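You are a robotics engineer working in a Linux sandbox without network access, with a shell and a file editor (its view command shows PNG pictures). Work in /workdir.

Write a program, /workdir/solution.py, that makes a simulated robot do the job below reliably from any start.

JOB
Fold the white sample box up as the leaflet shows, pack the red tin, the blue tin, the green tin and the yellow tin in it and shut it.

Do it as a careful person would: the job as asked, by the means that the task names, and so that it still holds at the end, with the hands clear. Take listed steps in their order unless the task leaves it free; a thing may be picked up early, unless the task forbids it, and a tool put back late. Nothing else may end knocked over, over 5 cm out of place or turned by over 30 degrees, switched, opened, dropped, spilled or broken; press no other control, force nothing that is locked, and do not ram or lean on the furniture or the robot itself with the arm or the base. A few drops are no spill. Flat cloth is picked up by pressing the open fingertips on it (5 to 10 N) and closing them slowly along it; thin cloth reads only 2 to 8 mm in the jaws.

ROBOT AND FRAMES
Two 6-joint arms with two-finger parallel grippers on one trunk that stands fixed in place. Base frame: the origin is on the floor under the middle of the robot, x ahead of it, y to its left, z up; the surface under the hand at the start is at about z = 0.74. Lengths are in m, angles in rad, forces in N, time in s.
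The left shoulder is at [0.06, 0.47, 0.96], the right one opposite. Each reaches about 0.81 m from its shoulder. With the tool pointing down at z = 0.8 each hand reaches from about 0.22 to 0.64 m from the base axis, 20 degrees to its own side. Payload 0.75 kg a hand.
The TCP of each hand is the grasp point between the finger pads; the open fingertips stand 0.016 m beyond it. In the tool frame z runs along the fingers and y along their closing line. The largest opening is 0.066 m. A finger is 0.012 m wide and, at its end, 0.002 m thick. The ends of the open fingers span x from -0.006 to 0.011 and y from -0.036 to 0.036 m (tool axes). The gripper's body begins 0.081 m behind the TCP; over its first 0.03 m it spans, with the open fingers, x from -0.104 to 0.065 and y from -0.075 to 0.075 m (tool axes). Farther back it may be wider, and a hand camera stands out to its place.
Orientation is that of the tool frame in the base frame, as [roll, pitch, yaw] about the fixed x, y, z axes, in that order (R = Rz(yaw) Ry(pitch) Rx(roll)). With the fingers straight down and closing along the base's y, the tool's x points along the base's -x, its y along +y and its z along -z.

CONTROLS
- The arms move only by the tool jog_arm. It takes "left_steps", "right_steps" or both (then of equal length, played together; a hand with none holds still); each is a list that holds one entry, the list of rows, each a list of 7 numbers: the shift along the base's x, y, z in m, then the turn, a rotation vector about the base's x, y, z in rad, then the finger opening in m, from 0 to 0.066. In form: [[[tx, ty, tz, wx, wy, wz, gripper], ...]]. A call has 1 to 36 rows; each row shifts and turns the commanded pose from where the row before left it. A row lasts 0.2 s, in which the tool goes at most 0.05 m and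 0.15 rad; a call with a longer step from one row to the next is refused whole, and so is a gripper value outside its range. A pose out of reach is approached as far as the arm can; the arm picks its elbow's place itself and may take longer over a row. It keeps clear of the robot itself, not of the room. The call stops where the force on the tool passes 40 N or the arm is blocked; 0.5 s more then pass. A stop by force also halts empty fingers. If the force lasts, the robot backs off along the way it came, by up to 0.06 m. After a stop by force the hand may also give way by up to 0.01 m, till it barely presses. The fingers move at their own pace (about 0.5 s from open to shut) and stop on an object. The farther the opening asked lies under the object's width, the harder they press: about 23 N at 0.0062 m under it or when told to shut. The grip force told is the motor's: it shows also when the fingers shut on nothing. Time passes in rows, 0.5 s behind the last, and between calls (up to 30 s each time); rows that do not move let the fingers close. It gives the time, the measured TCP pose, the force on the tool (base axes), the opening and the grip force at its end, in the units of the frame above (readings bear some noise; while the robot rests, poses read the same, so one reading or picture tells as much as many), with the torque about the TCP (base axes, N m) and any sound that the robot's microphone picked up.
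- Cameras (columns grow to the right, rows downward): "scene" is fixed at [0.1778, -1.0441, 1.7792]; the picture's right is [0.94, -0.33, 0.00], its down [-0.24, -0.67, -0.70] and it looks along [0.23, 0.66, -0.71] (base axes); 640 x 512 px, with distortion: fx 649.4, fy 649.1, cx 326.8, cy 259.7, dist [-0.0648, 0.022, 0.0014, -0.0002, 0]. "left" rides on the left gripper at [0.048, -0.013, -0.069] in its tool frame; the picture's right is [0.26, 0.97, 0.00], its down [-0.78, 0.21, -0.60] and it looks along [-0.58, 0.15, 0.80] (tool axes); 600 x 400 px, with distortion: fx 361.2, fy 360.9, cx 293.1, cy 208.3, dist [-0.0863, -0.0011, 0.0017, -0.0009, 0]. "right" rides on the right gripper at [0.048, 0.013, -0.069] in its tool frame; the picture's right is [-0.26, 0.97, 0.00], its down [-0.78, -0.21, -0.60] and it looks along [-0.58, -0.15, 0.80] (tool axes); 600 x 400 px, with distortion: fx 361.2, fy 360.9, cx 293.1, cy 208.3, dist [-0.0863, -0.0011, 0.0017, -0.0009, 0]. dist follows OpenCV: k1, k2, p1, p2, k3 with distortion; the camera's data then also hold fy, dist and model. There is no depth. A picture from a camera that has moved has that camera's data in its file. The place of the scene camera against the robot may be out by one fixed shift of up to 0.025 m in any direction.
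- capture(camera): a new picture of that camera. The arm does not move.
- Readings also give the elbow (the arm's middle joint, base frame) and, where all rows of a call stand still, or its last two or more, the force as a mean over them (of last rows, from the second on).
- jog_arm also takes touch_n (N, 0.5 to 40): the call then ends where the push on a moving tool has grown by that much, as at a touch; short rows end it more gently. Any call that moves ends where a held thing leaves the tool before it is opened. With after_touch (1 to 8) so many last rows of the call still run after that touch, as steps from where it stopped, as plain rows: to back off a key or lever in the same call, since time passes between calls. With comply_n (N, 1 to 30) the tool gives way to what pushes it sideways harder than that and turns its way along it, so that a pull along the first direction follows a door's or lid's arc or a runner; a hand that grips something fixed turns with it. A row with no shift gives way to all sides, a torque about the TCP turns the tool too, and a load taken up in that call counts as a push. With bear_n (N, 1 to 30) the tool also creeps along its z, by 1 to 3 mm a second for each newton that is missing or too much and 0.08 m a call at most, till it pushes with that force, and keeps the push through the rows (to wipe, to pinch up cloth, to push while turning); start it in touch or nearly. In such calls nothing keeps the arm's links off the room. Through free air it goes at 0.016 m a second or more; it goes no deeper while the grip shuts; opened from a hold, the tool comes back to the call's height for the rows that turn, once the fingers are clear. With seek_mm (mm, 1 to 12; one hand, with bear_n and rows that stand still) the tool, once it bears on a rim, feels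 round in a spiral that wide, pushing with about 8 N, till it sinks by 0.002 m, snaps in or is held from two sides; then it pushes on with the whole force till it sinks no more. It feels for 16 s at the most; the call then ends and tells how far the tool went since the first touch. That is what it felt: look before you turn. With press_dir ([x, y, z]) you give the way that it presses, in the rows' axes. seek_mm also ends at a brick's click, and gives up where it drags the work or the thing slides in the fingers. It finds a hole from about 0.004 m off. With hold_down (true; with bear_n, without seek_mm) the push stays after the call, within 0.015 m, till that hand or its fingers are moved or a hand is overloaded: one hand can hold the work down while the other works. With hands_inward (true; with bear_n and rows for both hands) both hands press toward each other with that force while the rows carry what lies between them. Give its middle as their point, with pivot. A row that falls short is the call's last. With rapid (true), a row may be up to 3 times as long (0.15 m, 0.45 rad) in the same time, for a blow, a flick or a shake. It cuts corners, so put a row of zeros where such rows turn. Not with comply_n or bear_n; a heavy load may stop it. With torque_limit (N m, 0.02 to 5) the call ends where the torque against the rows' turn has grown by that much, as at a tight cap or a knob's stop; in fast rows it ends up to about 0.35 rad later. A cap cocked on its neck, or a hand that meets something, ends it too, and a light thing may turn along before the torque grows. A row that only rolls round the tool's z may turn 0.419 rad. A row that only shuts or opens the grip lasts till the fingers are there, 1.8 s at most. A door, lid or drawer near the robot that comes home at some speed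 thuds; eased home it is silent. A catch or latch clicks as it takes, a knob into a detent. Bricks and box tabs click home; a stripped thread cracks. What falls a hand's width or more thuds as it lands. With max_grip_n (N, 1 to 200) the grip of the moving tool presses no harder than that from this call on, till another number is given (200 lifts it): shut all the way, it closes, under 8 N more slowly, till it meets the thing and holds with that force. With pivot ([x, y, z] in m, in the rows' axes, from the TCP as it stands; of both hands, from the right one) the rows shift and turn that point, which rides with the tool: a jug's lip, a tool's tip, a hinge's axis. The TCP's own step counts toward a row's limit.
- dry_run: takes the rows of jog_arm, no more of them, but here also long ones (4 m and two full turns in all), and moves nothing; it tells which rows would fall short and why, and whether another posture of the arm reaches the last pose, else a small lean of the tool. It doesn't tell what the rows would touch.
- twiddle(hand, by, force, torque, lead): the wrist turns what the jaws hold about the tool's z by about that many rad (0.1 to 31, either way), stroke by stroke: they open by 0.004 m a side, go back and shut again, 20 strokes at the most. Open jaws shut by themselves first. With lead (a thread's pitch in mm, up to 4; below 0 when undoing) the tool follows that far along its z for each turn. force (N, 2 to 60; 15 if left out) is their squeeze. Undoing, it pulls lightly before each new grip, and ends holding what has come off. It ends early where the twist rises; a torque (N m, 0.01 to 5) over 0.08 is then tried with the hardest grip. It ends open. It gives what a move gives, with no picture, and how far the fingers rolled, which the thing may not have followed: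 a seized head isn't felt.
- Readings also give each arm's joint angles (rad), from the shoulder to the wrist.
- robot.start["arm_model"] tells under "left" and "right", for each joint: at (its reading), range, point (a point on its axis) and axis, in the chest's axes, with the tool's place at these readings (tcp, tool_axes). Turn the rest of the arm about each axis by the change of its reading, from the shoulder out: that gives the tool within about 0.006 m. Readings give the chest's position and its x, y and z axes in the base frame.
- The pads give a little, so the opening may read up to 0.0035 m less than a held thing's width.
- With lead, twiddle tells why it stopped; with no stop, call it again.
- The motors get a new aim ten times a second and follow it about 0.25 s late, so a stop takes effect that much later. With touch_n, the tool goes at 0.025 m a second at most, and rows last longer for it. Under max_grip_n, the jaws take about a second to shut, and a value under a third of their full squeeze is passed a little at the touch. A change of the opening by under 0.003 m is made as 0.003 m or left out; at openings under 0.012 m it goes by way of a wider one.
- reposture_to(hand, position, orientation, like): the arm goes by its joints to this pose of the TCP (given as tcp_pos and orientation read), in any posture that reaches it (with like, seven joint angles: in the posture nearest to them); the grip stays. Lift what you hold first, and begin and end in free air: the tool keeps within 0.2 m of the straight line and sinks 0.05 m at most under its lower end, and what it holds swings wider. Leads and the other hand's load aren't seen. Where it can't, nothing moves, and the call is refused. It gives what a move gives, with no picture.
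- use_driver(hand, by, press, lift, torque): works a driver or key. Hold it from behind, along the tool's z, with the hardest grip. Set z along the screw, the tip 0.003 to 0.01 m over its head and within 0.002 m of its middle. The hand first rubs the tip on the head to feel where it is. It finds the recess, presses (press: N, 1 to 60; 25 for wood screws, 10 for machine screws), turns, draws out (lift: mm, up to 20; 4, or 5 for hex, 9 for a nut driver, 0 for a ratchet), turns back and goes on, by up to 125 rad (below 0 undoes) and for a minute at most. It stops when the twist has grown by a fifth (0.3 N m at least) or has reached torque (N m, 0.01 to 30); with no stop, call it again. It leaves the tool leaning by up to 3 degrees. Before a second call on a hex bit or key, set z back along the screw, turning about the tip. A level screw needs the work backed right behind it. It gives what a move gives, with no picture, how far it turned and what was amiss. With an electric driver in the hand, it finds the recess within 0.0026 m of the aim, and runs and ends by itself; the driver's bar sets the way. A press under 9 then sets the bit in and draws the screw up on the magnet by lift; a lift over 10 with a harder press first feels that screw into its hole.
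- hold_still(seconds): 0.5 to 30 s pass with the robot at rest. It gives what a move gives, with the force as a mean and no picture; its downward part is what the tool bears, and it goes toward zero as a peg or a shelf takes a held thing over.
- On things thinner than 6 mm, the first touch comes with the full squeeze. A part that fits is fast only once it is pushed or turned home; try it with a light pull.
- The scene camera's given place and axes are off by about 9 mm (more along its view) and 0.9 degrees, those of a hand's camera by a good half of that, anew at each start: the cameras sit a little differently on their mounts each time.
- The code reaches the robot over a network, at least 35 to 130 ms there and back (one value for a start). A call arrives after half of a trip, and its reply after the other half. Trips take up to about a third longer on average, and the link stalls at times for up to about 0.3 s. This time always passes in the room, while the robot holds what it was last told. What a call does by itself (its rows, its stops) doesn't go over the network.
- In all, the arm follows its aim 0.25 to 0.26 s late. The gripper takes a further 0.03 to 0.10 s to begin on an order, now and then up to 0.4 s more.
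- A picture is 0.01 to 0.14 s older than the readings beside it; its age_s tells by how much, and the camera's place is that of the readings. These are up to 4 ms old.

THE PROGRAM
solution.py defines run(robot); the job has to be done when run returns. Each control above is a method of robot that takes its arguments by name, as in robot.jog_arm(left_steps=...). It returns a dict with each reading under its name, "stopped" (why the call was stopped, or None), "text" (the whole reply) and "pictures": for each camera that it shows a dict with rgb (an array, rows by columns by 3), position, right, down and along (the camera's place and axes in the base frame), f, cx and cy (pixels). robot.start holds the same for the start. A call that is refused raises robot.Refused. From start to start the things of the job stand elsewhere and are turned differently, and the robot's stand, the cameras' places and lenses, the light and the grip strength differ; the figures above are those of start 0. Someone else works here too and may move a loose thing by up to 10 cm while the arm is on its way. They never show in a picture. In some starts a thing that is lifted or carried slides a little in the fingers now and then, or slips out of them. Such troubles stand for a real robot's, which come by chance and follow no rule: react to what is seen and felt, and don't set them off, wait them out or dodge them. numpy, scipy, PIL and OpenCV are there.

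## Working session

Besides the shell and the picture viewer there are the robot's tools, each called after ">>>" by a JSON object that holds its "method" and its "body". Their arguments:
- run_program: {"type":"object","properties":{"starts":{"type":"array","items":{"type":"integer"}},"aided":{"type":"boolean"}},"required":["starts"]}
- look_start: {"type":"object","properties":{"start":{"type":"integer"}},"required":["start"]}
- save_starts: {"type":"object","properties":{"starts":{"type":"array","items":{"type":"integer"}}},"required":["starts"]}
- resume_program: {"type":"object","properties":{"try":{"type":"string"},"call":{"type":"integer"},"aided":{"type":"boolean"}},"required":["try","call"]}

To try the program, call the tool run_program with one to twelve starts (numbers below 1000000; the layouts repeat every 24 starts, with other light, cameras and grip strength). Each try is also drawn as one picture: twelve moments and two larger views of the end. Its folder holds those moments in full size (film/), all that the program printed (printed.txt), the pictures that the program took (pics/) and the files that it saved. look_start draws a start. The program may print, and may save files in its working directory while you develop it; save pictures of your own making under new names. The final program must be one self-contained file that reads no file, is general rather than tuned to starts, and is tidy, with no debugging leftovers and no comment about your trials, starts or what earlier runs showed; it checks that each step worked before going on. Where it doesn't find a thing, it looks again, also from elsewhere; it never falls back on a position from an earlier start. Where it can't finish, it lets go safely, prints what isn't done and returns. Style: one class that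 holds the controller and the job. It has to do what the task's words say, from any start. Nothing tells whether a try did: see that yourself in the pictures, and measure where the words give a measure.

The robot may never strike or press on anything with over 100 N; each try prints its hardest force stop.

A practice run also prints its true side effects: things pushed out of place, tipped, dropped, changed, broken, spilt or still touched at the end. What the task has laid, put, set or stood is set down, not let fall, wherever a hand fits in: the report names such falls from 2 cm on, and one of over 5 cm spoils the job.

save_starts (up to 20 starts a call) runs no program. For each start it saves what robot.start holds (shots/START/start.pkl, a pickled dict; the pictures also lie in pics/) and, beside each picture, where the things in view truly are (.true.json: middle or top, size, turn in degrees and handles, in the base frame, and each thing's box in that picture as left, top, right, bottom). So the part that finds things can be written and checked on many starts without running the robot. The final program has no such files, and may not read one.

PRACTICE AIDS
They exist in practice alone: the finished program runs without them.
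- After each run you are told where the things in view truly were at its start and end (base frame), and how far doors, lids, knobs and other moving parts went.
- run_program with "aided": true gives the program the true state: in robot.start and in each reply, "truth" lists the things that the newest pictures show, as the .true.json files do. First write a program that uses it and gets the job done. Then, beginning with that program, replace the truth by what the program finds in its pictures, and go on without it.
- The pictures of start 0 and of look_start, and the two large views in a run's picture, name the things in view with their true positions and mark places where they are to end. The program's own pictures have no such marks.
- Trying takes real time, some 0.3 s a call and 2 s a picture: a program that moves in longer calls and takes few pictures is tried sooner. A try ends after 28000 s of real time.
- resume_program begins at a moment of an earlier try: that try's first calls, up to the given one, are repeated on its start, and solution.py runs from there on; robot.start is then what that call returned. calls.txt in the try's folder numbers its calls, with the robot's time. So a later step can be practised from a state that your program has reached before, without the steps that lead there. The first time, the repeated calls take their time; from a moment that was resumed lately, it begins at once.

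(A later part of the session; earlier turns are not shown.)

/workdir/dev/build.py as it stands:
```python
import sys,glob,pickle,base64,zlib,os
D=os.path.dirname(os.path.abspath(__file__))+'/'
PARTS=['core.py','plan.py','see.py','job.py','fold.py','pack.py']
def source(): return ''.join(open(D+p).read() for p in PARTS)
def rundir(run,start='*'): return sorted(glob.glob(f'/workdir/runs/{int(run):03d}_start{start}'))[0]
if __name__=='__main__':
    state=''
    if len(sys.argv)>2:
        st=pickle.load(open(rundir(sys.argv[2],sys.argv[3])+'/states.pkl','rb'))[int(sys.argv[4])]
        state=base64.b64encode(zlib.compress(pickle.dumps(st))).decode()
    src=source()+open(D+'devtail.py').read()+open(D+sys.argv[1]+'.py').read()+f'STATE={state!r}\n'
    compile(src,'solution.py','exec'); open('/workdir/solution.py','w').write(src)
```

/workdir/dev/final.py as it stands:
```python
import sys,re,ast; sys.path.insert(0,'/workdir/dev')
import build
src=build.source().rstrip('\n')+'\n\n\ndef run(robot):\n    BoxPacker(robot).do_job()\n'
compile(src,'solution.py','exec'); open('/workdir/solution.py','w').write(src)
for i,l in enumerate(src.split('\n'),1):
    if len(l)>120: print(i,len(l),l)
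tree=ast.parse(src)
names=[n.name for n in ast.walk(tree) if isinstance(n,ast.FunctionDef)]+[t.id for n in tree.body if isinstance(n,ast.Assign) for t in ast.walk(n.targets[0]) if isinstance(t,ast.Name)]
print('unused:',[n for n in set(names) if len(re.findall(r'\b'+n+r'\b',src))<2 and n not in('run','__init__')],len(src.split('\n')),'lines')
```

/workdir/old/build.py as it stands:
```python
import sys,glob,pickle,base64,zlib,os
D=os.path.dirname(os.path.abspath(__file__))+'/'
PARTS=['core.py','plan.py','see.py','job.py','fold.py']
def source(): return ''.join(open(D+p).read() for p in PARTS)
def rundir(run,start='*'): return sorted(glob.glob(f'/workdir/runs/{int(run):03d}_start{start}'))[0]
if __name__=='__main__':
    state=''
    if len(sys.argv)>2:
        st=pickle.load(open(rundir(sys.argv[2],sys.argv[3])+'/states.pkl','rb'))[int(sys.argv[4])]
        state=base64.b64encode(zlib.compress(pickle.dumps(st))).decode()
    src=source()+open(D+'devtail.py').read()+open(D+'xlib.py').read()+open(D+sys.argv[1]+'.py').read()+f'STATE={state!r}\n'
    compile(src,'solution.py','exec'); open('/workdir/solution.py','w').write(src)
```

>>> {"method": "resume_program", "body": {"try": "098_start145", "call": 336}}

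```text
start 145: the program ran to its end; ended at 1412 s after 37 calls; force stops 0; side effects: none; picture: runs/101_start145/film.png
truly, at the start (base frame, m): white sample box middle [0.413, -0.017, 0.741], turned 22.0 degrees; red tin middle [0.554, -0.224, 0.754], turned 93.0 degrees; white sample box inside top [0.412, -0.015, 0.743], turned 22.0 degrees; blue tin middle [0.478, -0.244, 0.754], turned 102.0 degrees; green tin middle [0.403, -0.264, 0.754], turned 111.0 degrees; yellow tin middle [0.328, -0.284, 0.754], turned 120.0 degrees; white sample box back wall middle [0.375, 0.077, 0.741], turned to -0.0 degrees (shut 90.0, open 0.0); white sample box left back ear middle [0.273, 0.036, 0.741], turned to 0.0 degrees (shut 90.0, open 0.0); white sample box left side middle [0.31, -0.058, 0.741], turned to 0.0 degrees (shut 90.0, open 0.0); white sample box lid middle [0.34, 0.166, 0.741], turned to -0.0 degrees (shut 90.0, open 0.0); white sample box left lid wing middle [0.244, 0.131, 0.741], turned to 0.0 degrees (shut 90.0, open 0.0); white sample box right back ear middle [0.479, 0.117, 0.741], turned to 0.0 degrees (shut 90.0, open 0.0); white sample box right side middle [0.516, 0.024, 0.741], turned to 0.0 degrees (shut 90.0, open 0.0); white sample box front wall middle [0.45, -0.111, 0.741], turned to -0.0 degrees (shut 90.0, open 0.0); white sample box right lid wing middle [0.433, 0.206, 0.741], turned to 0.0 degrees (shut 90.0, open 0.0); tin carrier middle [0.441, -0.254, 0.743], turned 105.0 degrees
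truly, at the end (base frame, m): white sample box middle [0.4, -0.001, 0.741], turned -2.0 degrees; red tin middle [0.554, -0.224, 0.754], turned 93.0 degrees; white sample box inside top [0.4, 0.0, 0.743], turned -2.0 degrees; blue tin middle [0.478, -0.244, 0.754], turned 102.0 degrees; green tin middle [0.403, -0.264, 0.754], turned 111.0 degrees; yellow tin middle [0.328, -0.284, 0.754], turned 120.0 degrees; white sample box lid flap middle [0.405, 0.159, 0.929], turned to 0.4 degrees (shut 90.0, open 0.0); green cloth middle [0.46, -0.464, 0.758], its own corners [[0.438, -0.356, 0.741], [0.443, -0.473, 0.745], [0.451, -0.629, 0.741], [0.55, -0.396, 0.741]], 38% lying open; folded blue t-shirt middle [0.487, 0.473, 0.769], turned -89.0 degrees; white sample box left lid wing middle [0.317, 0.121, 0.849], turned to 90.3 degrees (shut 90.0, open 0.0); white sample box lid middle [0.404, 0.131, 0.842], turned to 26.7 degrees (shut 90.0, open 0.0); tin carrier middle [0.441, -0.254, 0.743], turned 105.0 degrees; folded blue t-shirt middle [0.492, 0.477, 0.749], turned -91.0 degrees; white sample box right lid wing middle [0.49, 0.116, 0.849], turned to 93.3 degrees (shut 90.0, open 0.0); white sample box wall top middle [0.398, -0.08, 0.781], turned to 79.0 degrees (shut 90.0, open 0.0); white sample box front wall middle [0.398, -0.083, 0.761], turned to 89.4 degrees (shut 90.0, open 0.0)
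truly, parts that move: white sample box back wall turns from 90 (shut) to 0 (open) degrees: -0 at the start, -0 to 46.5 on the way, 45.3 at the end; white sample box left back ear turns from 90 (shut) to 0 (open) degrees: 0 at the start, 0 to 86.3 on the way, 86.2 at the end; white sample box left side turns from 90 (shut) to 0 (open) degrees: 0 at the start, 0 to 90.3 on the way, 90.3 at the end; white sample box lid turns from 90 (shut) to 0 (open) degrees: -0 at the start, -0 to 26.9 on the way, 26.7 at the end; white sample box left lid wing turns from 90 (shut) to 0 (open) degrees: 0 at the start, 0 to 165.8 on the way, 90.3 at the end; white sample box right back ear turns from 90 (shut) to 0 (open) degrees: 0 at the start, 0 to 85.7 on the way, 85.6 at the end; white sample box right side turns from 90 (shut) to 0 (open) degrees: 0 at the start, 0 to 89.7 on the way, 89.6 at the end; white sample box front wall turns from 90 (shut) to 0 (open) degrees: -0 at the start, -0 to 89.4 on the way, 89.4 at the end
1296 look None [ 0.401 -0.008] 4.2 [44, 25, 71, -5]
1307 look None [ 0.405 -0.008] 4.4 [43, 24, 70, -6]
clip_wing !! Hemmed('the left hand has no room for its work')
1325 look None [ 0.403 -0.007] 4.3 [42, 26, 70, -6]
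1344 slide_tray None [ 0.403 -0.007] 4.3 [42, 26, 70, -6]
1348 look None [ 0.393 -0.003] 0.5 [42, 26, 70, -6]
1351 look None [ 0.393 -0.003] 0.4 [42, 26, 70, -6]
1361 look None [ 0.396 -0.002] 0.5 [43, 24, 70, -7]
1382 clip_wing None [ 0.396 -0.002] 0.5 [43, 32, 95, -7]
1393 look None [ 0.397 -0.002] -1.3 [45, 27, 90, -7]
```

```bash
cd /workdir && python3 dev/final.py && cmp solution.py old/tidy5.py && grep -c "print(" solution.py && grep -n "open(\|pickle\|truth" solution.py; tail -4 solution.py
```

```text
unused: [] 2030 lines
2


def run(robot):
    BoxPacker(robot).do_job()
```

>>> {"method": "run_program", "body": {"starts": [153,157,169,150,151,152,154,156,158,159,166,242]}}

```text
start 153: the program ran to its end; ended at 1942 s after 505 calls; force stops 0; side effects: none; picture: runs/102_start153/film.png
truly, at the start (base frame, m): white sample box middle [0.477, 0.01, 0.741], turned -22.0 degrees; red tin middle [0.429, -0.239, 0.754], turned -103.0 degrees; white sample box inside top [0.477, 0.011, 0.743], turned -22.0 degrees; blue tin middle [0.507, -0.24, 0.754], turned -94.0 degrees; green tin middle [0.585, -0.241, 0.754], turned -85.0 degrees; yellow tin middle [0.663, -0.242, 0.754], turned -76.0 degrees; white sample box left side middle [0.374, 0.051, 0.741], turned to 0.0 degrees (shut 90.0, open 0.0); white sample box left front ear middle [0.336, -0.044, 0.741], turned to 0.0 degrees (shut 90.0, open 0.0); white sample box left back ear middle [0.411, 0.144, 0.741], turned to 0.0 degrees (shut 90.0, open 0.0); white sample box front wall middle [0.439, -0.084, 0.741], turned to -0.0 degrees (shut 90.0, open 0.0); white sample box wall top middle [0.431, -0.105, 0.741], turned to -0.0 degrees (shut 90.0, open 0.0); white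 sample box back wall middle [0.514, 0.104, 0.741], turned to -0.0 degrees (shut 90.0, open 0.0); white sample box inner wall middle [0.422, -0.126, 0.741], turned to -0.0 degrees (shut 90.0, open 0.0); white sample box left lid wing middle [0.456, 0.233, 0.741], turned to 0.0 degrees (shut 90.0, open 0.0); white sample box right side middle [0.58, -0.031, 0.741], turned to 0.0 degrees (shut 90.0, open 0.0); white sample box lid middle [0.55, 0.193, 0.741], turned to -0.0 degrees (shut 90.0, open 0.0)
truly, at the end (base frame, m): white sample box inside top [0.443, 0.002, 0.743], turned 0.0 degrees; green cloth middle [0.56, -0.464, 0.758], its own corners [[0.538, -0.356, 0.741], [0.543, -0.473, 0.745], [0.551, -0.629, 0.741], [0.65, -0.395, 0.741]], 38% lying open; folded blue t-shirt middle [0.587, 0.473, 0.769], turned -89.0 degrees; tin carrier middle [0.546, -0.24, 0.743], turned -91.0 degrees; folded blue t-shirt middle [0.592, 0.477, 0.749], turned -91.0 degrees; white sample box wall top middle [0.443, -0.079, 0.781], turned to 80.5 degrees (shut 90.0, open 0.0); white sample box front wall middle [0.443, -0.082, 0.761], turned to 89.3 degrees (shut 90.0, open 0.0); white sample box back wall middle [0.442, 0.083, 0.761], turned to 86.9 degrees (shut 90.0, open 0.0); white sample box inner wall middle [0.443, -0.075, 0.762], turned to 98.3 degrees (shut 90.0, open 0.0); white sample box lid flap middle [0.443, -0.07, 0.762], turned to 85.1 degrees (shut 90.0, open 0.0)
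truly, parts that move: white sample box left side turns from 90 (shut) to 0 (open) degrees: 0 at the start, 0 to 151.1 on the way, 90.3 at the end; white sample box left front ear turns from 90 (shut) to 0 (open) degrees: 0 at the start, -43.7 to 141.6 on the way, 89.5 at the end; white sample box left back ear turns from 90 (shut) to 0 (open) degrees: 0 at the start, -43.6 to 141.9 on the way, 89.3 at the end; white sample box front wall turns from 90 (shut) to 0 (open) degrees: -0 at the start, -0 to 90.2 on the way, 89.3 at the end; white sample box wall top turns from 90 (shut) to 0 (open) degrees: -0 at the start, -0 to 97.6 on the way, 80.5 at the end; white sample box back wall turns from 90 (shut) to 0 (open) degrees: -0 at the start, -0 to 90.7 on the way, 86.9 at the end; white sample box inner wall turns from 90 (shut) to 0 (open) degrees: -0 at the start, -0 to 108 on the way, 98.3 at the end; white sample box left lid wing turns from 90 (shut) to 0 (open) degrees: 0 at the start, 0 to 172 on the way, 96.8 at the end
The box is folded, packed and shut.

start 157: the program ran to its end; ended at 1910 s after 501 calls; force stops 0; side effects: none; picture: runs/102_start157/film.png
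truly, at the start (base frame, m): white sample box middle [0.487, -0.006, 0.741], turned -3.0 degrees; red tin middle [0.633, -0.276, 0.754], turned 69.0 degrees; white sample box inside top [0.487, -0.004, 0.743], turned -3.0 degrees; blue tin middle [0.556, -0.265, 0.754], turned 78.0 degrees; green tin middle [0.479, -0.253, 0.754], turned 87.0 degrees; yellow tin middle [0.401, -0.241, 0.754], turned 96.0 degrees; white sample box left side middle [0.376, 0.0, 0.741], turned to 0.0 degrees (shut 90.0, open 0.0); white sample box left back ear middle [0.381, 0.1, 0.741], turned to 0.0 degrees (shut 90.0, open 0.0); white sample box left front ear middle [0.371, -0.102, 0.741], turned to -0.0 degrees (shut 90.0, open 0.0); tin carrier middle [0.517, -0.259, 0.743], turned 81.0 degrees; white sample box left lid wing middle [0.395, 0.199, 0.741], turned to 0.0 degrees (shut 90.0, open 0.0); green cloth middle [0.56, -0.464, 0.758], its own corners [[0.538, -0.356, 0.741], [0.543, -0.473, 0.745], [0.551, -0.629, 0.741], [0.65, -0.395, 0.741]], 38% lying open; white sample box back wall middle [0.492, 0.096, 0.741], turned to -0.0 degrees (shut 90.0, open 0.0); white sample box inner wall middle [0.48, -0.152, 0.741], turned to -0.0 degrees (shut 90.0, open 0.0); white sample box front wall middle [0.482, -0.107, 0.741], turned to -0.0 degrees (shut 90.0, open 0.0); white sample box wall top middle [0.481, -0.13, 0.741], turned to -0.0 degrees (shut 90.0, open 0.0)
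truly, at the end (base frame, m): white sample box inside top [0.445, 0.005, 0.743], turned 2.0 degrees; tin carrier middle [0.517, -0.259, 0.743], turned 81.0 degrees; green cloth middle [0.56, -0.464, 0.758], its own corners [[0.538, -0.356, 0.741], [0.543, -0.473, 0.745], [0.551, -0.629, 0.741], [0.65, -0.395, 0.741]], 38% lying open; folded blue t-shirt middle [0.586, 0.473, 0.769], turned -89.0 degrees; folded blue t-shirt middle [0.592, 0.477, 0.749], turned -91.0 degrees; white sample box wall top middle [0.449, -0.075, 0.781], turned to 80.2 degrees (shut 90.0, open 0.0); white sample box back wall middle [0.442, 0.086, 0.761], turned to 87.0 degrees (shut 90.0, open 0.0); white sample box front wall middle [0.449, -0.079, 0.761], turned to 89.3 degrees (shut 90.0, open 0.0); white sample box inner wall middle [0.449, -0.072, 0.763], turned to 98.6 degrees (shut 90.0, open 0.0); white sample box lid flap middle [0.448, -0.067, 0.759], turned to 84.2 degrees (shut 90.0, open 0.0)
truly, parts that move: white sample box left side turns from 90 (shut) to 0 (open) degrees: 0 at the start, 0 to 153.2 on the way, 90.1 at the end; white sample box left back ear turns from 90 (shut) to 0 (open) degrees: 0 at the start, -50.6 to 141.9 on the way, 89.3 at the end; white sample box left front ear turns from 90 (shut) to 0 (open) degrees: -0 at the start, -50.7 to 142.1 on the way, 89.5 at the end; white sample box left lid wing turns from 90 (shut) to 0 (open) degrees: 0 at the start, 0 to 172 on the way, 94.5 at the end; white sample box back wall turns from 90 (shut) to 0 (open) degrees: -0 at the start, -0 to 90.6 on the way, 87 at the end; white sample box inner wall turns from 90 (shut) to 0 (open) degrees: -0 at the start, -0 to 110.3 on the way, 98.6 at the end; white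 sample box front wall turns from 90 (shut) to 0 (open) degrees: -0 at the start, -0 to 90.4 on the way, 89.3 at the end; white sample box wall top turns from 90 (shut) to 0 (open) degrees: -0 at the start, -0 to 97.9 on the way, 80.2 at the end
The box is folded, packed and shut.

start 169: the program ran to its end; ended at 1664 s after 457 calls; force stops 0; side effects: none; picture: runs/102_start169/film.png
truly, at the start (base frame, m): white sample box middle [0.413, -0.017, 0.741], turned 22.0 degrees; red tin middle [0.554, -0.224, 0.754], turned 93.0 degrees; white sample box inside top [0.412, -0.015, 0.743], turned 22.0 degrees; blue tin middle [0.478, -0.244, 0.754], turned 102.0 degrees; green tin middle [0.403, -0.264, 0.754], turned 111.0 degrees; yellow tin middle [0.328, -0.284, 0.754], turned 120.0 degrees; white sample box left back ear middle [0.273, 0.036, 0.741], turned to 0.0 degrees (shut 90.0, open 0.0); white sample box back wall middle [0.375, 0.077, 0.741], turned to -0.0 degrees (shut 90.0, open 0.0); white sample box left side middle [0.31, -0.058, 0.741], turned to 0.0 degrees (shut 90.0, open 0.0); tin carrier middle [0.441, -0.254, 0.743], turned 105.0 degrees; white sample box left lid wing middle [0.244, 0.131, 0.741], turned to 0.0 degrees (shut 90.0, open 0.0); white sample box lid middle [0.34, 0.166, 0.741], turned to -0.0 degrees (shut 90.0, open 0.0); green cloth middle [0.46, -0.464, 0.758], its own corners [[0.438, -0.356, 0.741], [0.443, -0.473, 0.745], [0.451, -0.629, 0.741], [0.55, -0.396, 0.741]], 38% lying open; white sample box left front ear middle [0.348, -0.153, 0.741], turned to 0.0 degrees (shut 90.0, open 0.0); white sample box inner wall middle [0.467, -0.153, 0.741], turned to 0.0 degrees (shut 90.0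, open 0.0); white sample box right back ear middle [0.479, 0.117, 0.741], turned to 0.0 degrees (shut 90.0, open 0.0)
truly, at the end (base frame, m): white sample box inside top [0.406, -0.002, 0.743], turned 0.0 degrees; folded blue t-shirt middle [0.487, 0.473, 0.769], turned -89.0 degrees; green cloth middle [0.46, -0.464, 0.758], its own corners [[0.438, -0.356, 0.741], [0.443, -0.473, 0.745], [0.451, -0.629, 0.741], [0.55, -0.396, 0.741]], 38% lying open; folded blue t-shirt middle [0.492, 0.477, 0.749], turned -91.0 degrees; tin carrier middle [0.441, -0.254, 0.743], turned 105.0 degrees; white sample box wall top middle [0.406, -0.082, 0.781], turned to 80.3 degrees (shut 90.0, open 0.0); white sample box front wall middle [0.406, -0.085, 0.761], turned to 89.3 degrees (shut 90.0, open 0.0); white sample box inner wall middle [0.406, -0.078, 0.763], turned to 98.5 degrees (shut 90.0, open 0.0); white sample box back wall middle [0.406, 0.079, 0.761], turned to 86.9 degrees (shut 90.0, open 0.0); white sample box lid flap middle [0.406, -0.074, 0.76], turned to 84.5 degrees (shut 90.0, open 0.0)
truly, parts that move: white sample box left back ear turns from 90 (shut) to 0 (open) degrees: 0 at the start, -41.7 to 142.1 on the way, 89.3 at the end; white sample box back wall turns from 90 (shut) to 0 (open) degrees: -0 at the start, -0 to 90.7 on the way, 86.9 at the end; white sample box left side turns from 90 (shut) to 0 (open) degrees: 0 at the start, 0 to 150.6 on the way, 90.1 at the end; white sample box left lid wing turns from 90 (shut) to 0 (open) degrees: 0 at the start, 0 to 172 on the way, 92.1 at the end; white sample box lid turns from 90 (shut) to 0 (open) degrees: -0 at the start, -0 to 95 on the way, 95 at the end; white sample box left front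 ear turns from 90 (shut) to 0 (open) degrees: 0 at the start, -41.8 to 140.9 on the way, 89.5 at the end; white sample box inner wall turns from 90 (shut) to 0 (open) degrees: 0 at the start, 0 to 109 on the way, 98.5 at the end; white sample box right back ear turns from 90 (shut) to 0 (open) degrees: 0 at the start, -37.2 to 142.1 on the way, 89.3 at the end
The box is folded, packed and shut.

start 150: the program ran to its end; ended at 1940 s after 509 calls; force stops 1, the hardest at 40 N; side effects: none; picture: runs/102_start150/film.png
truly, at the start (base frame, m): white sample box middle [0.435, 0.025, 0.741], turned 12.0 degrees; red tin middle [0.367, -0.236, 0.754], turned -109.0 degrees; white sample box inside top [0.435, 0.026, 0.743], turned 12.0 degrees; blue tin middle [0.445, -0.246, 0.754], turned -100.0 degrees; green tin middle [0.522, -0.256, 0.754], turned -91.0 degrees; yellow tin middle [0.599, -0.266, 0.754], turned -82.0 degrees; white sample box left side middle [0.326, 0.002, 0.741], turned to 0.0 degrees (shut 90.0, open 0.0); white sample box left back ear middle [0.307, 0.101, 0.741], turned to 0.0 degrees (shut 90.0, open 0.0); white sample box back wall middle [0.415, 0.124, 0.741], turned to -0.0 degrees (shut 90.0, open 0.0); white sample box left front ear middle [0.347, -0.098, 0.741], turned to -0.0 degrees (shut 90.0, open 0.0); white sample box front wall middle [0.456, -0.075, 0.741], turned to -0.0 degrees (shut 90.0, open 0.0); white sample box left lid wing middle [0.296, 0.2, 0.741], turned to 0.0 degrees (shut 90.0, open 0.0); green cloth middle [0.46, -0.464, 0.758], its own corners [[0.438, -0.356, 0.741], [0.443, -0.473, 0.745], [0.451, -0.629, 0.741], [0.55, -0.395, 0.741]], 38% lying open; white sample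 box wall top middle [0.46, -0.097, 0.741], turned to -0.0 degrees (shut 90.0, open 0.0); tin carrier middle [0.483, -0.251, 0.743], turned -97.0 degrees; white sample box lid middle [0.396, 0.218, 0.741], turned to 0.0 degrees (shut 90.0, open 0.0)
truly, at the end (base frame, m): white sample box inside top [0.4, 0.005, 0.743], turned 1.0 degrees; green cloth middle [0.46, -0.464, 0.758], its own corners [[0.438, -0.356, 0.741], [0.443, -0.473, 0.745], [0.451, -0.629, 0.741], [0.55, -0.395, 0.741]], 38% lying open; folded blue t-shirt middle [0.487, 0.473, 0.769], turned -89.0 degrees; folded blue t-shirt middle [0.492, 0.477, 0.749], turned -91.0 degrees; tin carrier middle [0.483, -0.251, 0.743], turned -97.0 degrees; white sample box wall top middle [0.401, -0.075, 0.781], turned to 80.4 degrees (shut 90.0, open 0.0); white sample box back wall middle [0.399, 0.086, 0.761], turned to 86.9 degrees (shut 90.0, open 0.0); white sample box front wall middle [0.401, -0.078, 0.761], turned to 89.3 degrees (shut 90.0, open 0.0); white sample box inner wall middle [0.401, -0.071, 0.763], turned to 98.4 degrees (shut 90.0, open 0.0); white sample box lid flap middle [0.401, -0.067, 0.76], turned to 84.5 degrees (shut 90.0, open 0.0)
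truly, parts that move: white sample box left side turns from 90 (shut) to 0 (open) degrees: 0 at the start, 0 to 149.5 on the way, 90 at the end; white sample box left back ear turns from 90 (shut) to 0 (open) degrees: 0 at the start, -41.7 to 141.9 on the way, 89.3 at the end; white sample box back wall turns from 90 (shut) to 0 (open) degrees: -0 at the start, -0 to 90.7 on the way, 86.9 at the end; white sample box left front ear turns from 90 (shut) to 0 (open) degrees: -0 at the start, -41.7 to 141.9 on the way, 89.5 at the end; white sample box front wall turns from 90 (shut) to 0 (open) degrees: -0 at the start, -0 to 90.4 on the way, 89.3 at the end; white sample box left lid wing turns from 90 (shut) to 0 (open) degrees: 0 at the start, 0 to 172 on the way, 98.8 at the end; white sample box wall top turns from 90 (shut) to 0 (open) degrees: -0 at the start, -0 to 98.1 on the way, 80.4 at the end; white sample box lid turns from 90 (shut) to 0 (open) degrees: 0 at the start, 0 to 95 on the way, 95 at the end
The box is folded, packed and shut.

start 151: the program ran to its end; ended at 1795 s after 476 calls; force stops 0; side effects: none; picture: runs/102_start151/film.png
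truly, at the start (base frame, m): white sample box middle [0.433, 0.073, 0.741], turned 1.0 degrees; red tin middle [0.402, -0.24, 0.754], turned -100.0 degrees; white sample box inside top [0.433, 0.074, 0.743], turned 1.0 degrees; blue tin middle [0.48, -0.237, 0.754], turned -91.0 degrees; green tin middle [0.557, -0.234, 0.754], turned -82.0 degrees; yellow tin middle [0.635, -0.23, 0.754], turned -73.0 degrees; white sample box left side middle [0.321, 0.07, 0.741], turned to 0.0 degrees (shut 90.0, open 0.0); tin carrier middle [0.519, -0.235, 0.743], turned -88.0 degrees; white sample box left front ear middle [0.324, -0.032, 0.741], turned to -0.0 degrees (shut 90.0, open 0.0); white sample box left back ear middle [0.319, 0.171, 0.741], turned to 0.0 degrees (shut 90.0, open 0.0); white sample box front wall middle [0.435, -0.029, 0.741], turned to -0.0 degrees (shut 90.0, open 0.0); white sample box back wall middle [0.43, 0.174, 0.741], turned to -0.0 degrees (shut 90.0, open 0.0); green cloth middle [0.51, -0.414, 0.758], its own corners [[0.488, -0.306, 0.741], [0.493, -0.423, 0.745], [0.501, -0.579, 0.741], [0.6, -0.345, 0.741]], 38% lying open; white sample box inner wall middle [0.436, -0.074, 0.741], turned to -0.0 degrees (shut 90.0, open 0.0); white sample box wall top middle [0.436, -0.051, 0.741], turned to -0.0 degrees (shut 90.0, open 0.0); white sample box right side middle [0.544, 0.075, 0.741], turned to 0.0 degrees (shut 90.0, open 0.0)
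truly, at the end (base frame, m): white sample box inside top [0.397, 0.01, 0.743], turned 1.0 degrees; green cloth middle [0.51, -0.414, 0.758], its own corners [[0.488, -0.306, 0.741], [0.493, -0.423, 0.745], [0.501, -0.579, 0.741], [0.6, -0.345, 0.741]], 38% lying open; folded blue t-shirt middle [0.536, 0.523, 0.769], turned -89.0 degrees; tin carrier middle [0.519, -0.235, 0.743], turned -88.0 degrees; folded blue t-shirt middle [0.542, 0.527, 0.749], turned -91.0 degrees; white sample box back wall middle [0.396, 0.091, 0.761], turned to 86.8 degrees (shut 90.0, open 0.0); white sample box wall top middle [0.398, -0.071, 0.781], turned to 80.9 degrees (shut 90.0, open 0.0); white sample box front wall middle [0.398, -0.074, 0.761], turned to 89.3 degrees (shut 90.0, open 0.0); white sample box inner wall middle [0.398, -0.067, 0.762], turned to 97.9 degrees (shut 90.0, open 0.0); white sample box lid flap middle [0.398, -0.062, 0.762], turned to 85.0 degrees (shut 90.0, open 0.0)
truly, parts that move: white sample box left side turns from 90 (shut) to 0 (open) degrees: 0 at the start, 0 to 149.1 on the way, 90 at the end; white sample box left front ear turns from 90 (shut) to 0 (open) degrees: -0 at the start, -41.5 to 140.6 on the way, 89.5 at the end; white sample box left back ear turns from 90 (shut) to 0 (open) degrees: 0 at the start, -41.5 to 141 on the way, 89.3 at the end; white sample box front wall turns from 90 (shut) to 0 (open) degrees: -0 at the start, -0 to 90.7 on the way, 89.3 at the end; white sample box back wall turns from 90 (shut) to 0 (open) degrees: -0 at the start, -0 to 90.6 on the way, 86.8 at the end; white sample box inner wall turns from 90 (shut) to 0 (open) degrees: -0 at the start, -0 to 107.4 on the way, 97.9 at the end; white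 sample box wall top turns from 90 (shut) to 0 (open) degrees: -0 at the start, -0 to 97.2 on the way, 80.9 at the end; white sample box right side turns from 90 (shut) to 0 (open) degrees: 0 at the start, 0 to 144 on the way, 90.1 at the end
The box is folded, packed and shut.

start 152: the program ran to its end; ended at 1906 s after 487 calls; force stops 0; side effects: none; picture: runs/102_start152/film.png
truly, at the start (base frame, m): white sample box middle [0.403, -0.034, 0.741], turned 12.0 degrees; red tin middle [0.358, -0.271, 0.754], turned -98.0 degrees; white sample box inside top [0.403, -0.032, 0.743], turned 12.0 degrees; blue tin middle [0.436, -0.266, 0.754], turned -89.0 degrees; green tin middle [0.514, -0.261, 0.754], turned -80.0 degrees; yellow tin middle [0.592, -0.256, 0.754], turned -71.0 degrees; white sample box left side middle [0.295, -0.058, 0.741], turned to 0.0 degrees (shut 90.0, open 0.0); white sample box left back ear middle [0.274, 0.041, 0.741], turned to 0.0 degrees (shut 90.0, open 0.0); white sample box back wall middle [0.382, 0.065, 0.741], turned to -0.0 degrees (shut 90.0, open 0.0); white sample box left front ear middle [0.317, -0.158, 0.741], turned to 0.0 degrees (shut 90.0, open 0.0); green cloth middle [0.46, -0.464, 0.758], its own corners [[0.438, -0.356, 0.741], [0.443, -0.473, 0.745], [0.451, -0.629, 0.741], [0.55, -0.395, 0.741]], 38% lying open; white sample box left lid wing middle [0.262, 0.14, 0.741], turned to 0.0 degrees (shut 90.0, open 0.0); tin carrier middle [0.475, -0.264, 0.743], turned -86.0 degrees; white sample box front wall middle [0.425, -0.133, 0.741], turned to -0.0 degrees (shut 90.0, open 0.0); white sample box lid middle [0.362, 0.159, 0.741], turned to -0.0 degrees (shut 90.0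, open 0.0); white sample box wall top middle [0.43, -0.155, 0.741], turned to -0.0 degrees (shut 90.0, open 0.0)
truly, at the end (base frame, m): white sample box inside top [0.403, -0.004, 0.743], turned 4.0 degrees; folded blue t-shirt middle [0.486, 0.473, 0.769], turned -89.0 degrees; green cloth middle [0.46, -0.464, 0.758], its own corners [[0.438, -0.356, 0.741], [0.443, -0.473, 0.745], [0.451, -0.629, 0.741], [0.55, -0.395, 0.741]], 38% lying open; folded blue t-shirt middle [0.492, 0.477, 0.749], turned -91.0 degrees; tin carrier middle [0.475, -0.263, 0.743], turned -86.0 degrees; white sample box wall top middle [0.409, -0.084, 0.781], turned to 80.4 degrees (shut 90.0, open 0.0); white sample box front wall middle [0.409, -0.087, 0.761], turned to 89.3 degrees (shut 90.0, open 0.0); white sample box back wall middle [0.397, 0.077, 0.761], turned to 86.9 degrees (shut 90.0, open 0.0); white sample box inner wall middle [0.408, -0.08, 0.763], turned to 98.4 degrees (shut 90.0, open 0.0); white sample box lid flap middle [0.408, -0.075, 0.76], turned to 84.3 degrees (shut 90.0, open 0.0)
truly, parts that move: white sample box left side turns from 90 (shut) to 0 (open) degrees: 0 at the start, 0 to 149.9 on the way, 90 at the end; white sample box left back ear turns from 90 (shut) to 0 (open) degrees: 0 at the start, -41.1 to 141.4 on the way, 89.3 at the end; white sample box back wall turns from 90 (shut) to 0 (open) degrees: -0 at the start, -0 to 90.6 on the way, 86.9 at the end; white sample box left front ear turns from 90 (shut) to 0 (open) degrees: 0 at the start, -41.1 to 141.3 on the way, 89.5 at the end; white sample box left lid wing turns from 90 (shut) to 0 (open) degrees: 0 at the start, 0 to 172 on the way, 94.3 at the end; white sample box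 front wall turns from 90 (shut) to 0 (open) degrees: -0 at the start, -0 to 90.6 on the way, 89.3 at the end; white sample box lid turns from 90 (shut) to 0 (open) degrees: -0 at the start, -0 to 95.2 on the way, 95.2 at the end; white sample box wall top turns from 90 (shut) to 0 (open) degrees: -0 at the start, -0 to 97.9 on the way, 80.4 at the end
The box is folded, packed and shut.

start 154: the program ran to its end; ended at 1663 s after 458 calls; force stops 0; side effects: none; picture: runs/102_start154/film.png
truly, at the start (base frame, m): white sample box middle [0.436, -0.009, 0.741], turned 18.0 degrees; red tin middle [0.339, -0.298, 0.754], turned -96.0 degrees; white sample box inside top [0.436, -0.007, 0.743], turned 18.0 degrees; blue tin middle [0.416, -0.29, 0.754], turned -87.0 degrees; green tin middle [0.494, -0.281, 0.754], turned -78.0 degrees; yellow tin middle [0.572, -0.273, 0.754], turned -69.0 degrees; white sample box left side middle [0.33, -0.042, 0.741], turned to 0.0 degrees (shut 90.0, open 0.0); white sample box left back ear middle [0.3, 0.054, 0.741], turned to 0.0 degrees (shut 90.0, open 0.0); white sample box left front ear middle [0.362, -0.14, 0.741], turned to -0.0 degrees (shut 90.0, open 0.0); white sample box back wall middle [0.406, 0.088, 0.741], turned to -0.0 degrees (shut 90.0, open 0.0); white sample box left lid wing middle [0.279, 0.151, 0.741], turned to 0.0 degrees (shut 90.0, open 0.0); white sample box front wall middle [0.467, -0.105, 0.741], turned to -0.0 degrees (shut 90.0, open 0.0); white sample box wall top middle [0.474, -0.127, 0.741], turned to -0.0 degrees (shut 90.0, open 0.0); white sample box lid middle [0.377, 0.179, 0.741], turned to -0.0 degrees (shut 90.0, open 0.0); white sample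 box inner wall middle [0.481, -0.148, 0.741], turned to -0.0 degrees (shut 90.0, open 0.0); white sample box right side middle [0.542, 0.025, 0.741], turned to 0.0 degrees (shut 90.0, open 0.0)
truly, at the end (base frame, m): white sample box inside top [0.407, -0.002, 0.743], turned 2.0 degrees; folded blue t-shirt middle [0.487, 0.473, 0.769], turned -89.0 degrees; green cloth middle [0.46, -0.464, 0.758], its own corners [[0.438, -0.356, 0.741], [0.443, -0.473, 0.745], [0.451, -0.629, 0.741], [0.55, -0.396, 0.741]], 38% lying open; folded blue t-shirt middle [0.492, 0.477, 0.749], turned -91.0 degrees; tin carrier middle [0.455, -0.285, 0.743], turned -84.0 degrees; white sample box wall top middle [0.409, -0.082, 0.781], turned to 79.4 degrees (shut 90.0, open 0.0); white sample box back wall middle [0.405, 0.079, 0.761], turned to 87.0 degrees (shut 90.0, open 0.0); white sample box front wall middle [0.409, -0.085, 0.761], turned to 89.4 degrees (shut 90.0, open 0.0); white sample box inner wall middle [0.409, -0.078, 0.763], turned to 99.4 degrees (shut 90.0, open 0.0); white sample box lid flap middle [0.409, -0.073, 0.759], turned to 84.0 degrees (shut 90.0, open 0.0)
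truly, parts that move: white sample box left side turns from 90 (shut) to 0 (open) degrees: 0 at the start, 0 to 150 on the way, 90.1 at the end; white sample box left back ear turns from 90 (shut) to 0 (open) degrees: 0 at the start, -41.3 to 141.8 on the way, 89.3 at the end; white sample box left front ear turns from 90 (shut) to 0 (open) degrees: -0 at the start, -41.3 to 140.8 on the way, 89.5 at the end; white sample box back wall turns from 90 (shut) to 0 (open) degrees: -0 at the start, -0 to 90.7 on the way, 87 at the end; white sample box left lid wing turns from 90 (shut) to 0 (open) degrees: 0 at the start, 0 to 172 on the way, 97.7 at the end; white sample box front wall turns from 90 (shut) to 0 (open) degrees: -0 at the start, -0 to 90.7 on the way, 89.4 at the end; white sample box wall top turns from 90 (shut) to 0 (open) degrees: -0 at the start, -0 to 97 on the way, 79.4 at the end; white sample box lid turns from 90 (shut) to 0 (open) degrees: -0 at the start, -0 to 95.5 on the way, 95.5 at the end
The box is folded, packed and shut.

start 156: the program ran to its end; ended at 1799 s after 470 calls; force stops 0; side effects: none; picture: runs/102_start156/film.png
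truly, at the start (base frame, m): white sample box middle [0.365, -0.014, 0.741], turned -7.0 degrees; red tin middle [0.348, -0.279, 0.754], turned -93.0 degrees; white sample box inside top [0.365, -0.012, 0.743], turned -7.0 degrees; blue tin middle [0.425, -0.267, 0.754], turned -84.0 degrees; green tin middle [0.502, -0.255, 0.754], turned -75.0 degrees; yellow tin middle [0.579, -0.244, 0.754], turned -66.0 degrees; white sample box left side middle [0.254, 0.0, 0.741], turned to 0.0 degrees (shut 90.0, open 0.0); white sample box left front ear middle [0.242, -0.101, 0.741], turned to 0.0 degrees (shut 90.0, open 0.0); white sample box front wall middle [0.352, -0.114, 0.741], turned to -0.0 degrees (shut 90.0, open 0.0); white sample box left back ear middle [0.267, 0.1, 0.741], turned to 0.0 degrees (shut 90.0, open 0.0); white sample box wall top middle [0.349, -0.137, 0.741], turned to -0.0 degrees (shut 90.0, open 0.0); white sample box back wall middle [0.377, 0.087, 0.741], turned to -0.0 degrees (shut 90.0, open 0.0); white sample box inner wall middle [0.346, -0.159, 0.741], turned to -0.0 degrees (shut 90.0, open 0.0); white sample box right side middle [0.475, -0.027, 0.741], turned to 0.0 degrees (shut 90.0, open 0.0); tin carrier middle [0.463, -0.261, 0.743], turned -81.0 degrees; white sample box right front ear middle [0.462, -0.129, 0.741], turned to -0.0 degrees (shut 90.0, open 0.0)
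truly, at the end (base frame, m): white sample box inside top [0.398, -0.004, 0.743], turned 1.0 degrees; green cloth middle [0.46, -0.464, 0.758], its own corners [[0.438, -0.356, 0.741], [0.443, -0.473, 0.745], [0.451, -0.629, 0.741], [0.55, -0.396, 0.741]], 38% lying open; folded blue t-shirt middle [0.487, 0.473, 0.769], turned -89.0 degrees; folded blue t-shirt middle [0.492, 0.477, 0.749], turned -91.0 degrees; tin carrier middle [0.464, -0.261, 0.743], turned -81.0 degrees; white sample box wall top middle [0.399, -0.084, 0.781], turned to 80.9 degrees (shut 90.0, open 0.0); white sample box front wall middle [0.399, -0.087, 0.761], turned to 89.3 degrees (shut 90.0, open 0.0); white sample box inner wall middle [0.399, -0.08, 0.762], turned to 97.9 degrees (shut 90.0, open 0.0); white sample box back wall middle [0.397, 0.077, 0.761], turned to 87.0 degrees (shut 90.0, open 0.0); white sample box lid flap middle [0.399, -0.076, 0.76], turned to 84.3 degrees (shut 90.0, open 0.0)
truly, parts that move: white sample box left side turns from 90 (shut) to 0 (open) degrees: 0 at the start, 0 to 151.7 on the way, 90.2 at the end; white sample box left front ear turns from 90 (shut) to 0 (open) degrees: 0 at the start, -45.7 to 141.5 on the way, 89.5 at the end; white sample box front wall turns from 90 (shut) to 0 (open) degrees: -0 at the start, -0 to 90.7 on the way, 89.3 at the end; white sample box left back ear turns from 90 (shut) to 0 (open) degrees: 0 at the start, -45.7 to 142.4 on the way, 89.3 at the end; white sample box wall top turns from 90 (shut) to 0 (open) degrees: -0 at the start, -0 to 97.8 on the way, 80.9 at the end; white sample box back wall turns from 90 (shut) to 0 (open) degrees: -0 at the start, -0 to 90.7 on the way, 87 at the end; white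 sample box inner wall turns from 90 (shut) to 0 (open) degrees: -0 at the start, -0 to 108 on the way, 97.9 at the end; white sample box right side turns from 90 (shut) to 0 (open) degrees: 0 at the start, 0 to 144.4 on the way, 90.1 at the end
The box is folded, packed and shut.

start 158: the program ran to its end; ended at 1921 s after 521 calls; force stops 2, the hardest at 40 N; side effects: none; picture: runs/102_start158/film.png
truly, at the start (base frame, m): white sample box middle [0.395, 0.016, 0.741], turned 19.0 degrees; red tin middle [0.36, -0.218, 0.754], turned -108.0 degrees; white sample box inside top [0.394, 0.018, 0.743], turned 19.0 degrees; blue tin middle [0.438, -0.226, 0.754], turned -99.0 degrees; yellow tin middle [0.593, -0.243, 0.754], turned -81.0 degrees; green cloth middle [0.46, -0.414, 0.758], its own corners [[0.438, -0.306, 0.741], [0.443, -0.423, 0.745], [0.451, -0.579, 0.741], [0.55, -0.345, 0.741]], 38% lying open; tin carrier middle [0.477, -0.23, 0.743], turned -96.0 degrees; white sample box left side middle [0.289, -0.02, 0.741], turned to 0.0 degrees (shut 90.0, open 0.0); white sample box left back ear middle [0.257, 0.076, 0.741], turned to 0.0 degrees (shut 90.0, open 0.0); white sample box inner wall middle [0.442, -0.123, 0.741], turned to 0.0 degrees (shut 90.0, open 0.0); white sample box left front ear middle [0.322, -0.117, 0.741], turned to 0.0 degrees (shut 90.0, open 0.0); white sample box back wall middle [0.362, 0.112, 0.741], turned to -0.0 degrees (shut 90.0, open 0.0); white sample box wall top middle [0.434, -0.101, 0.741], turned to 0.0 degrees (shut 90.0, open 0.0); white sample box front wall middle [0.427, -0.08, 0.741], turned to -0.0 degrees (shut 90.0, open 0.0); white sample box left lid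 wing middle [0.234, 0.173, 0.741], turned to 0.0 degrees (shut 90.0, open 0.0); white sample box lid middle [0.331, 0.203, 0.741], turned to -0.0 degrees (shut 90.0, open 0.0)
truly, at the end (base frame, m): white sample box inside top [0.388, 0.001, 0.743], turned 0.0 degrees; green cloth middle [0.46, -0.414, 0.758], its own corners [[0.438, -0.306, 0.741], [0.443, -0.423, 0.745], [0.451, -0.579, 0.741], [0.55, -0.345, 0.741]], 38% lying open; folded blue t-shirt middle [0.486, 0.523, 0.769], turned -89.0 degrees; folded blue t-shirt middle [0.492, 0.527, 0.749], turned -91.0 degrees; tin carrier middle [0.477, -0.23, 0.743], turned -96.0 degrees; white sample box wall top middle [0.388, -0.079, 0.781], turned to 80.7 degrees (shut 90.0, open 0.0); white sample box back wall middle [0.388, 0.082, 0.761], turned to 87.0 degrees (shut 90.0, open 0.0); white sample box front wall middle [0.388, -0.083, 0.761], turned to 89.3 degrees (shut 90.0, open 0.0); white sample box inner wall middle [0.388, -0.076, 0.762], turned to 98.2 degrees (shut 90.0, open 0.0); white sample box lid flap middle [0.388, -0.071, 0.759], turned to 84.2 degrees (shut 90.0, open 0.0)
truly, parts that move: white sample box left side turns from 90 (shut) to 0 (open) degrees: 0 at the start, 0 to 149.9 on the way, 89.9 at the end; white sample box left back ear turns from 90 (shut) to 0 (open) degrees: 0 at the start, -41.4 to 142.2 on the way, 89.3 at the end; white sample box inner wall turns from 90 (shut) to 0 (open) degrees: 0 at the start, 0 to 108.8 on the way, 98.2 at the end; white sample box left front ear turns from 90 (shut) to 0 (open) degrees: 0 at the start, -41.4 to 139.7 on the way, 89.5 at the end; white sample box back wall turns from 90 (shut) to 0 (open) degrees: -0 at the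 start, -0 to 90.7 on the way, 87 at the end; white sample box wall top turns from 90 (shut) to 0 (open) degrees: 0 at the start, 0 to 97.1 on the way, 80.7 at the end; white sample box front wall turns from 90 (shut) to 0 (open) degrees: -0 at the start, -0 to 90.7 on the way, 89.3 at the end; white sample box left lid wing turns from 90 (shut) to 0 (open) degrees: 0 at the start, 0 to 172 on the way, 96.3 at the end
The box is folded, packed and shut.

start 159: the program ran to its end; ended at 1786 s after 493 calls; force stops 1, the hardest at 40 N; side effects: none; picture: runs/102_start159/film.png
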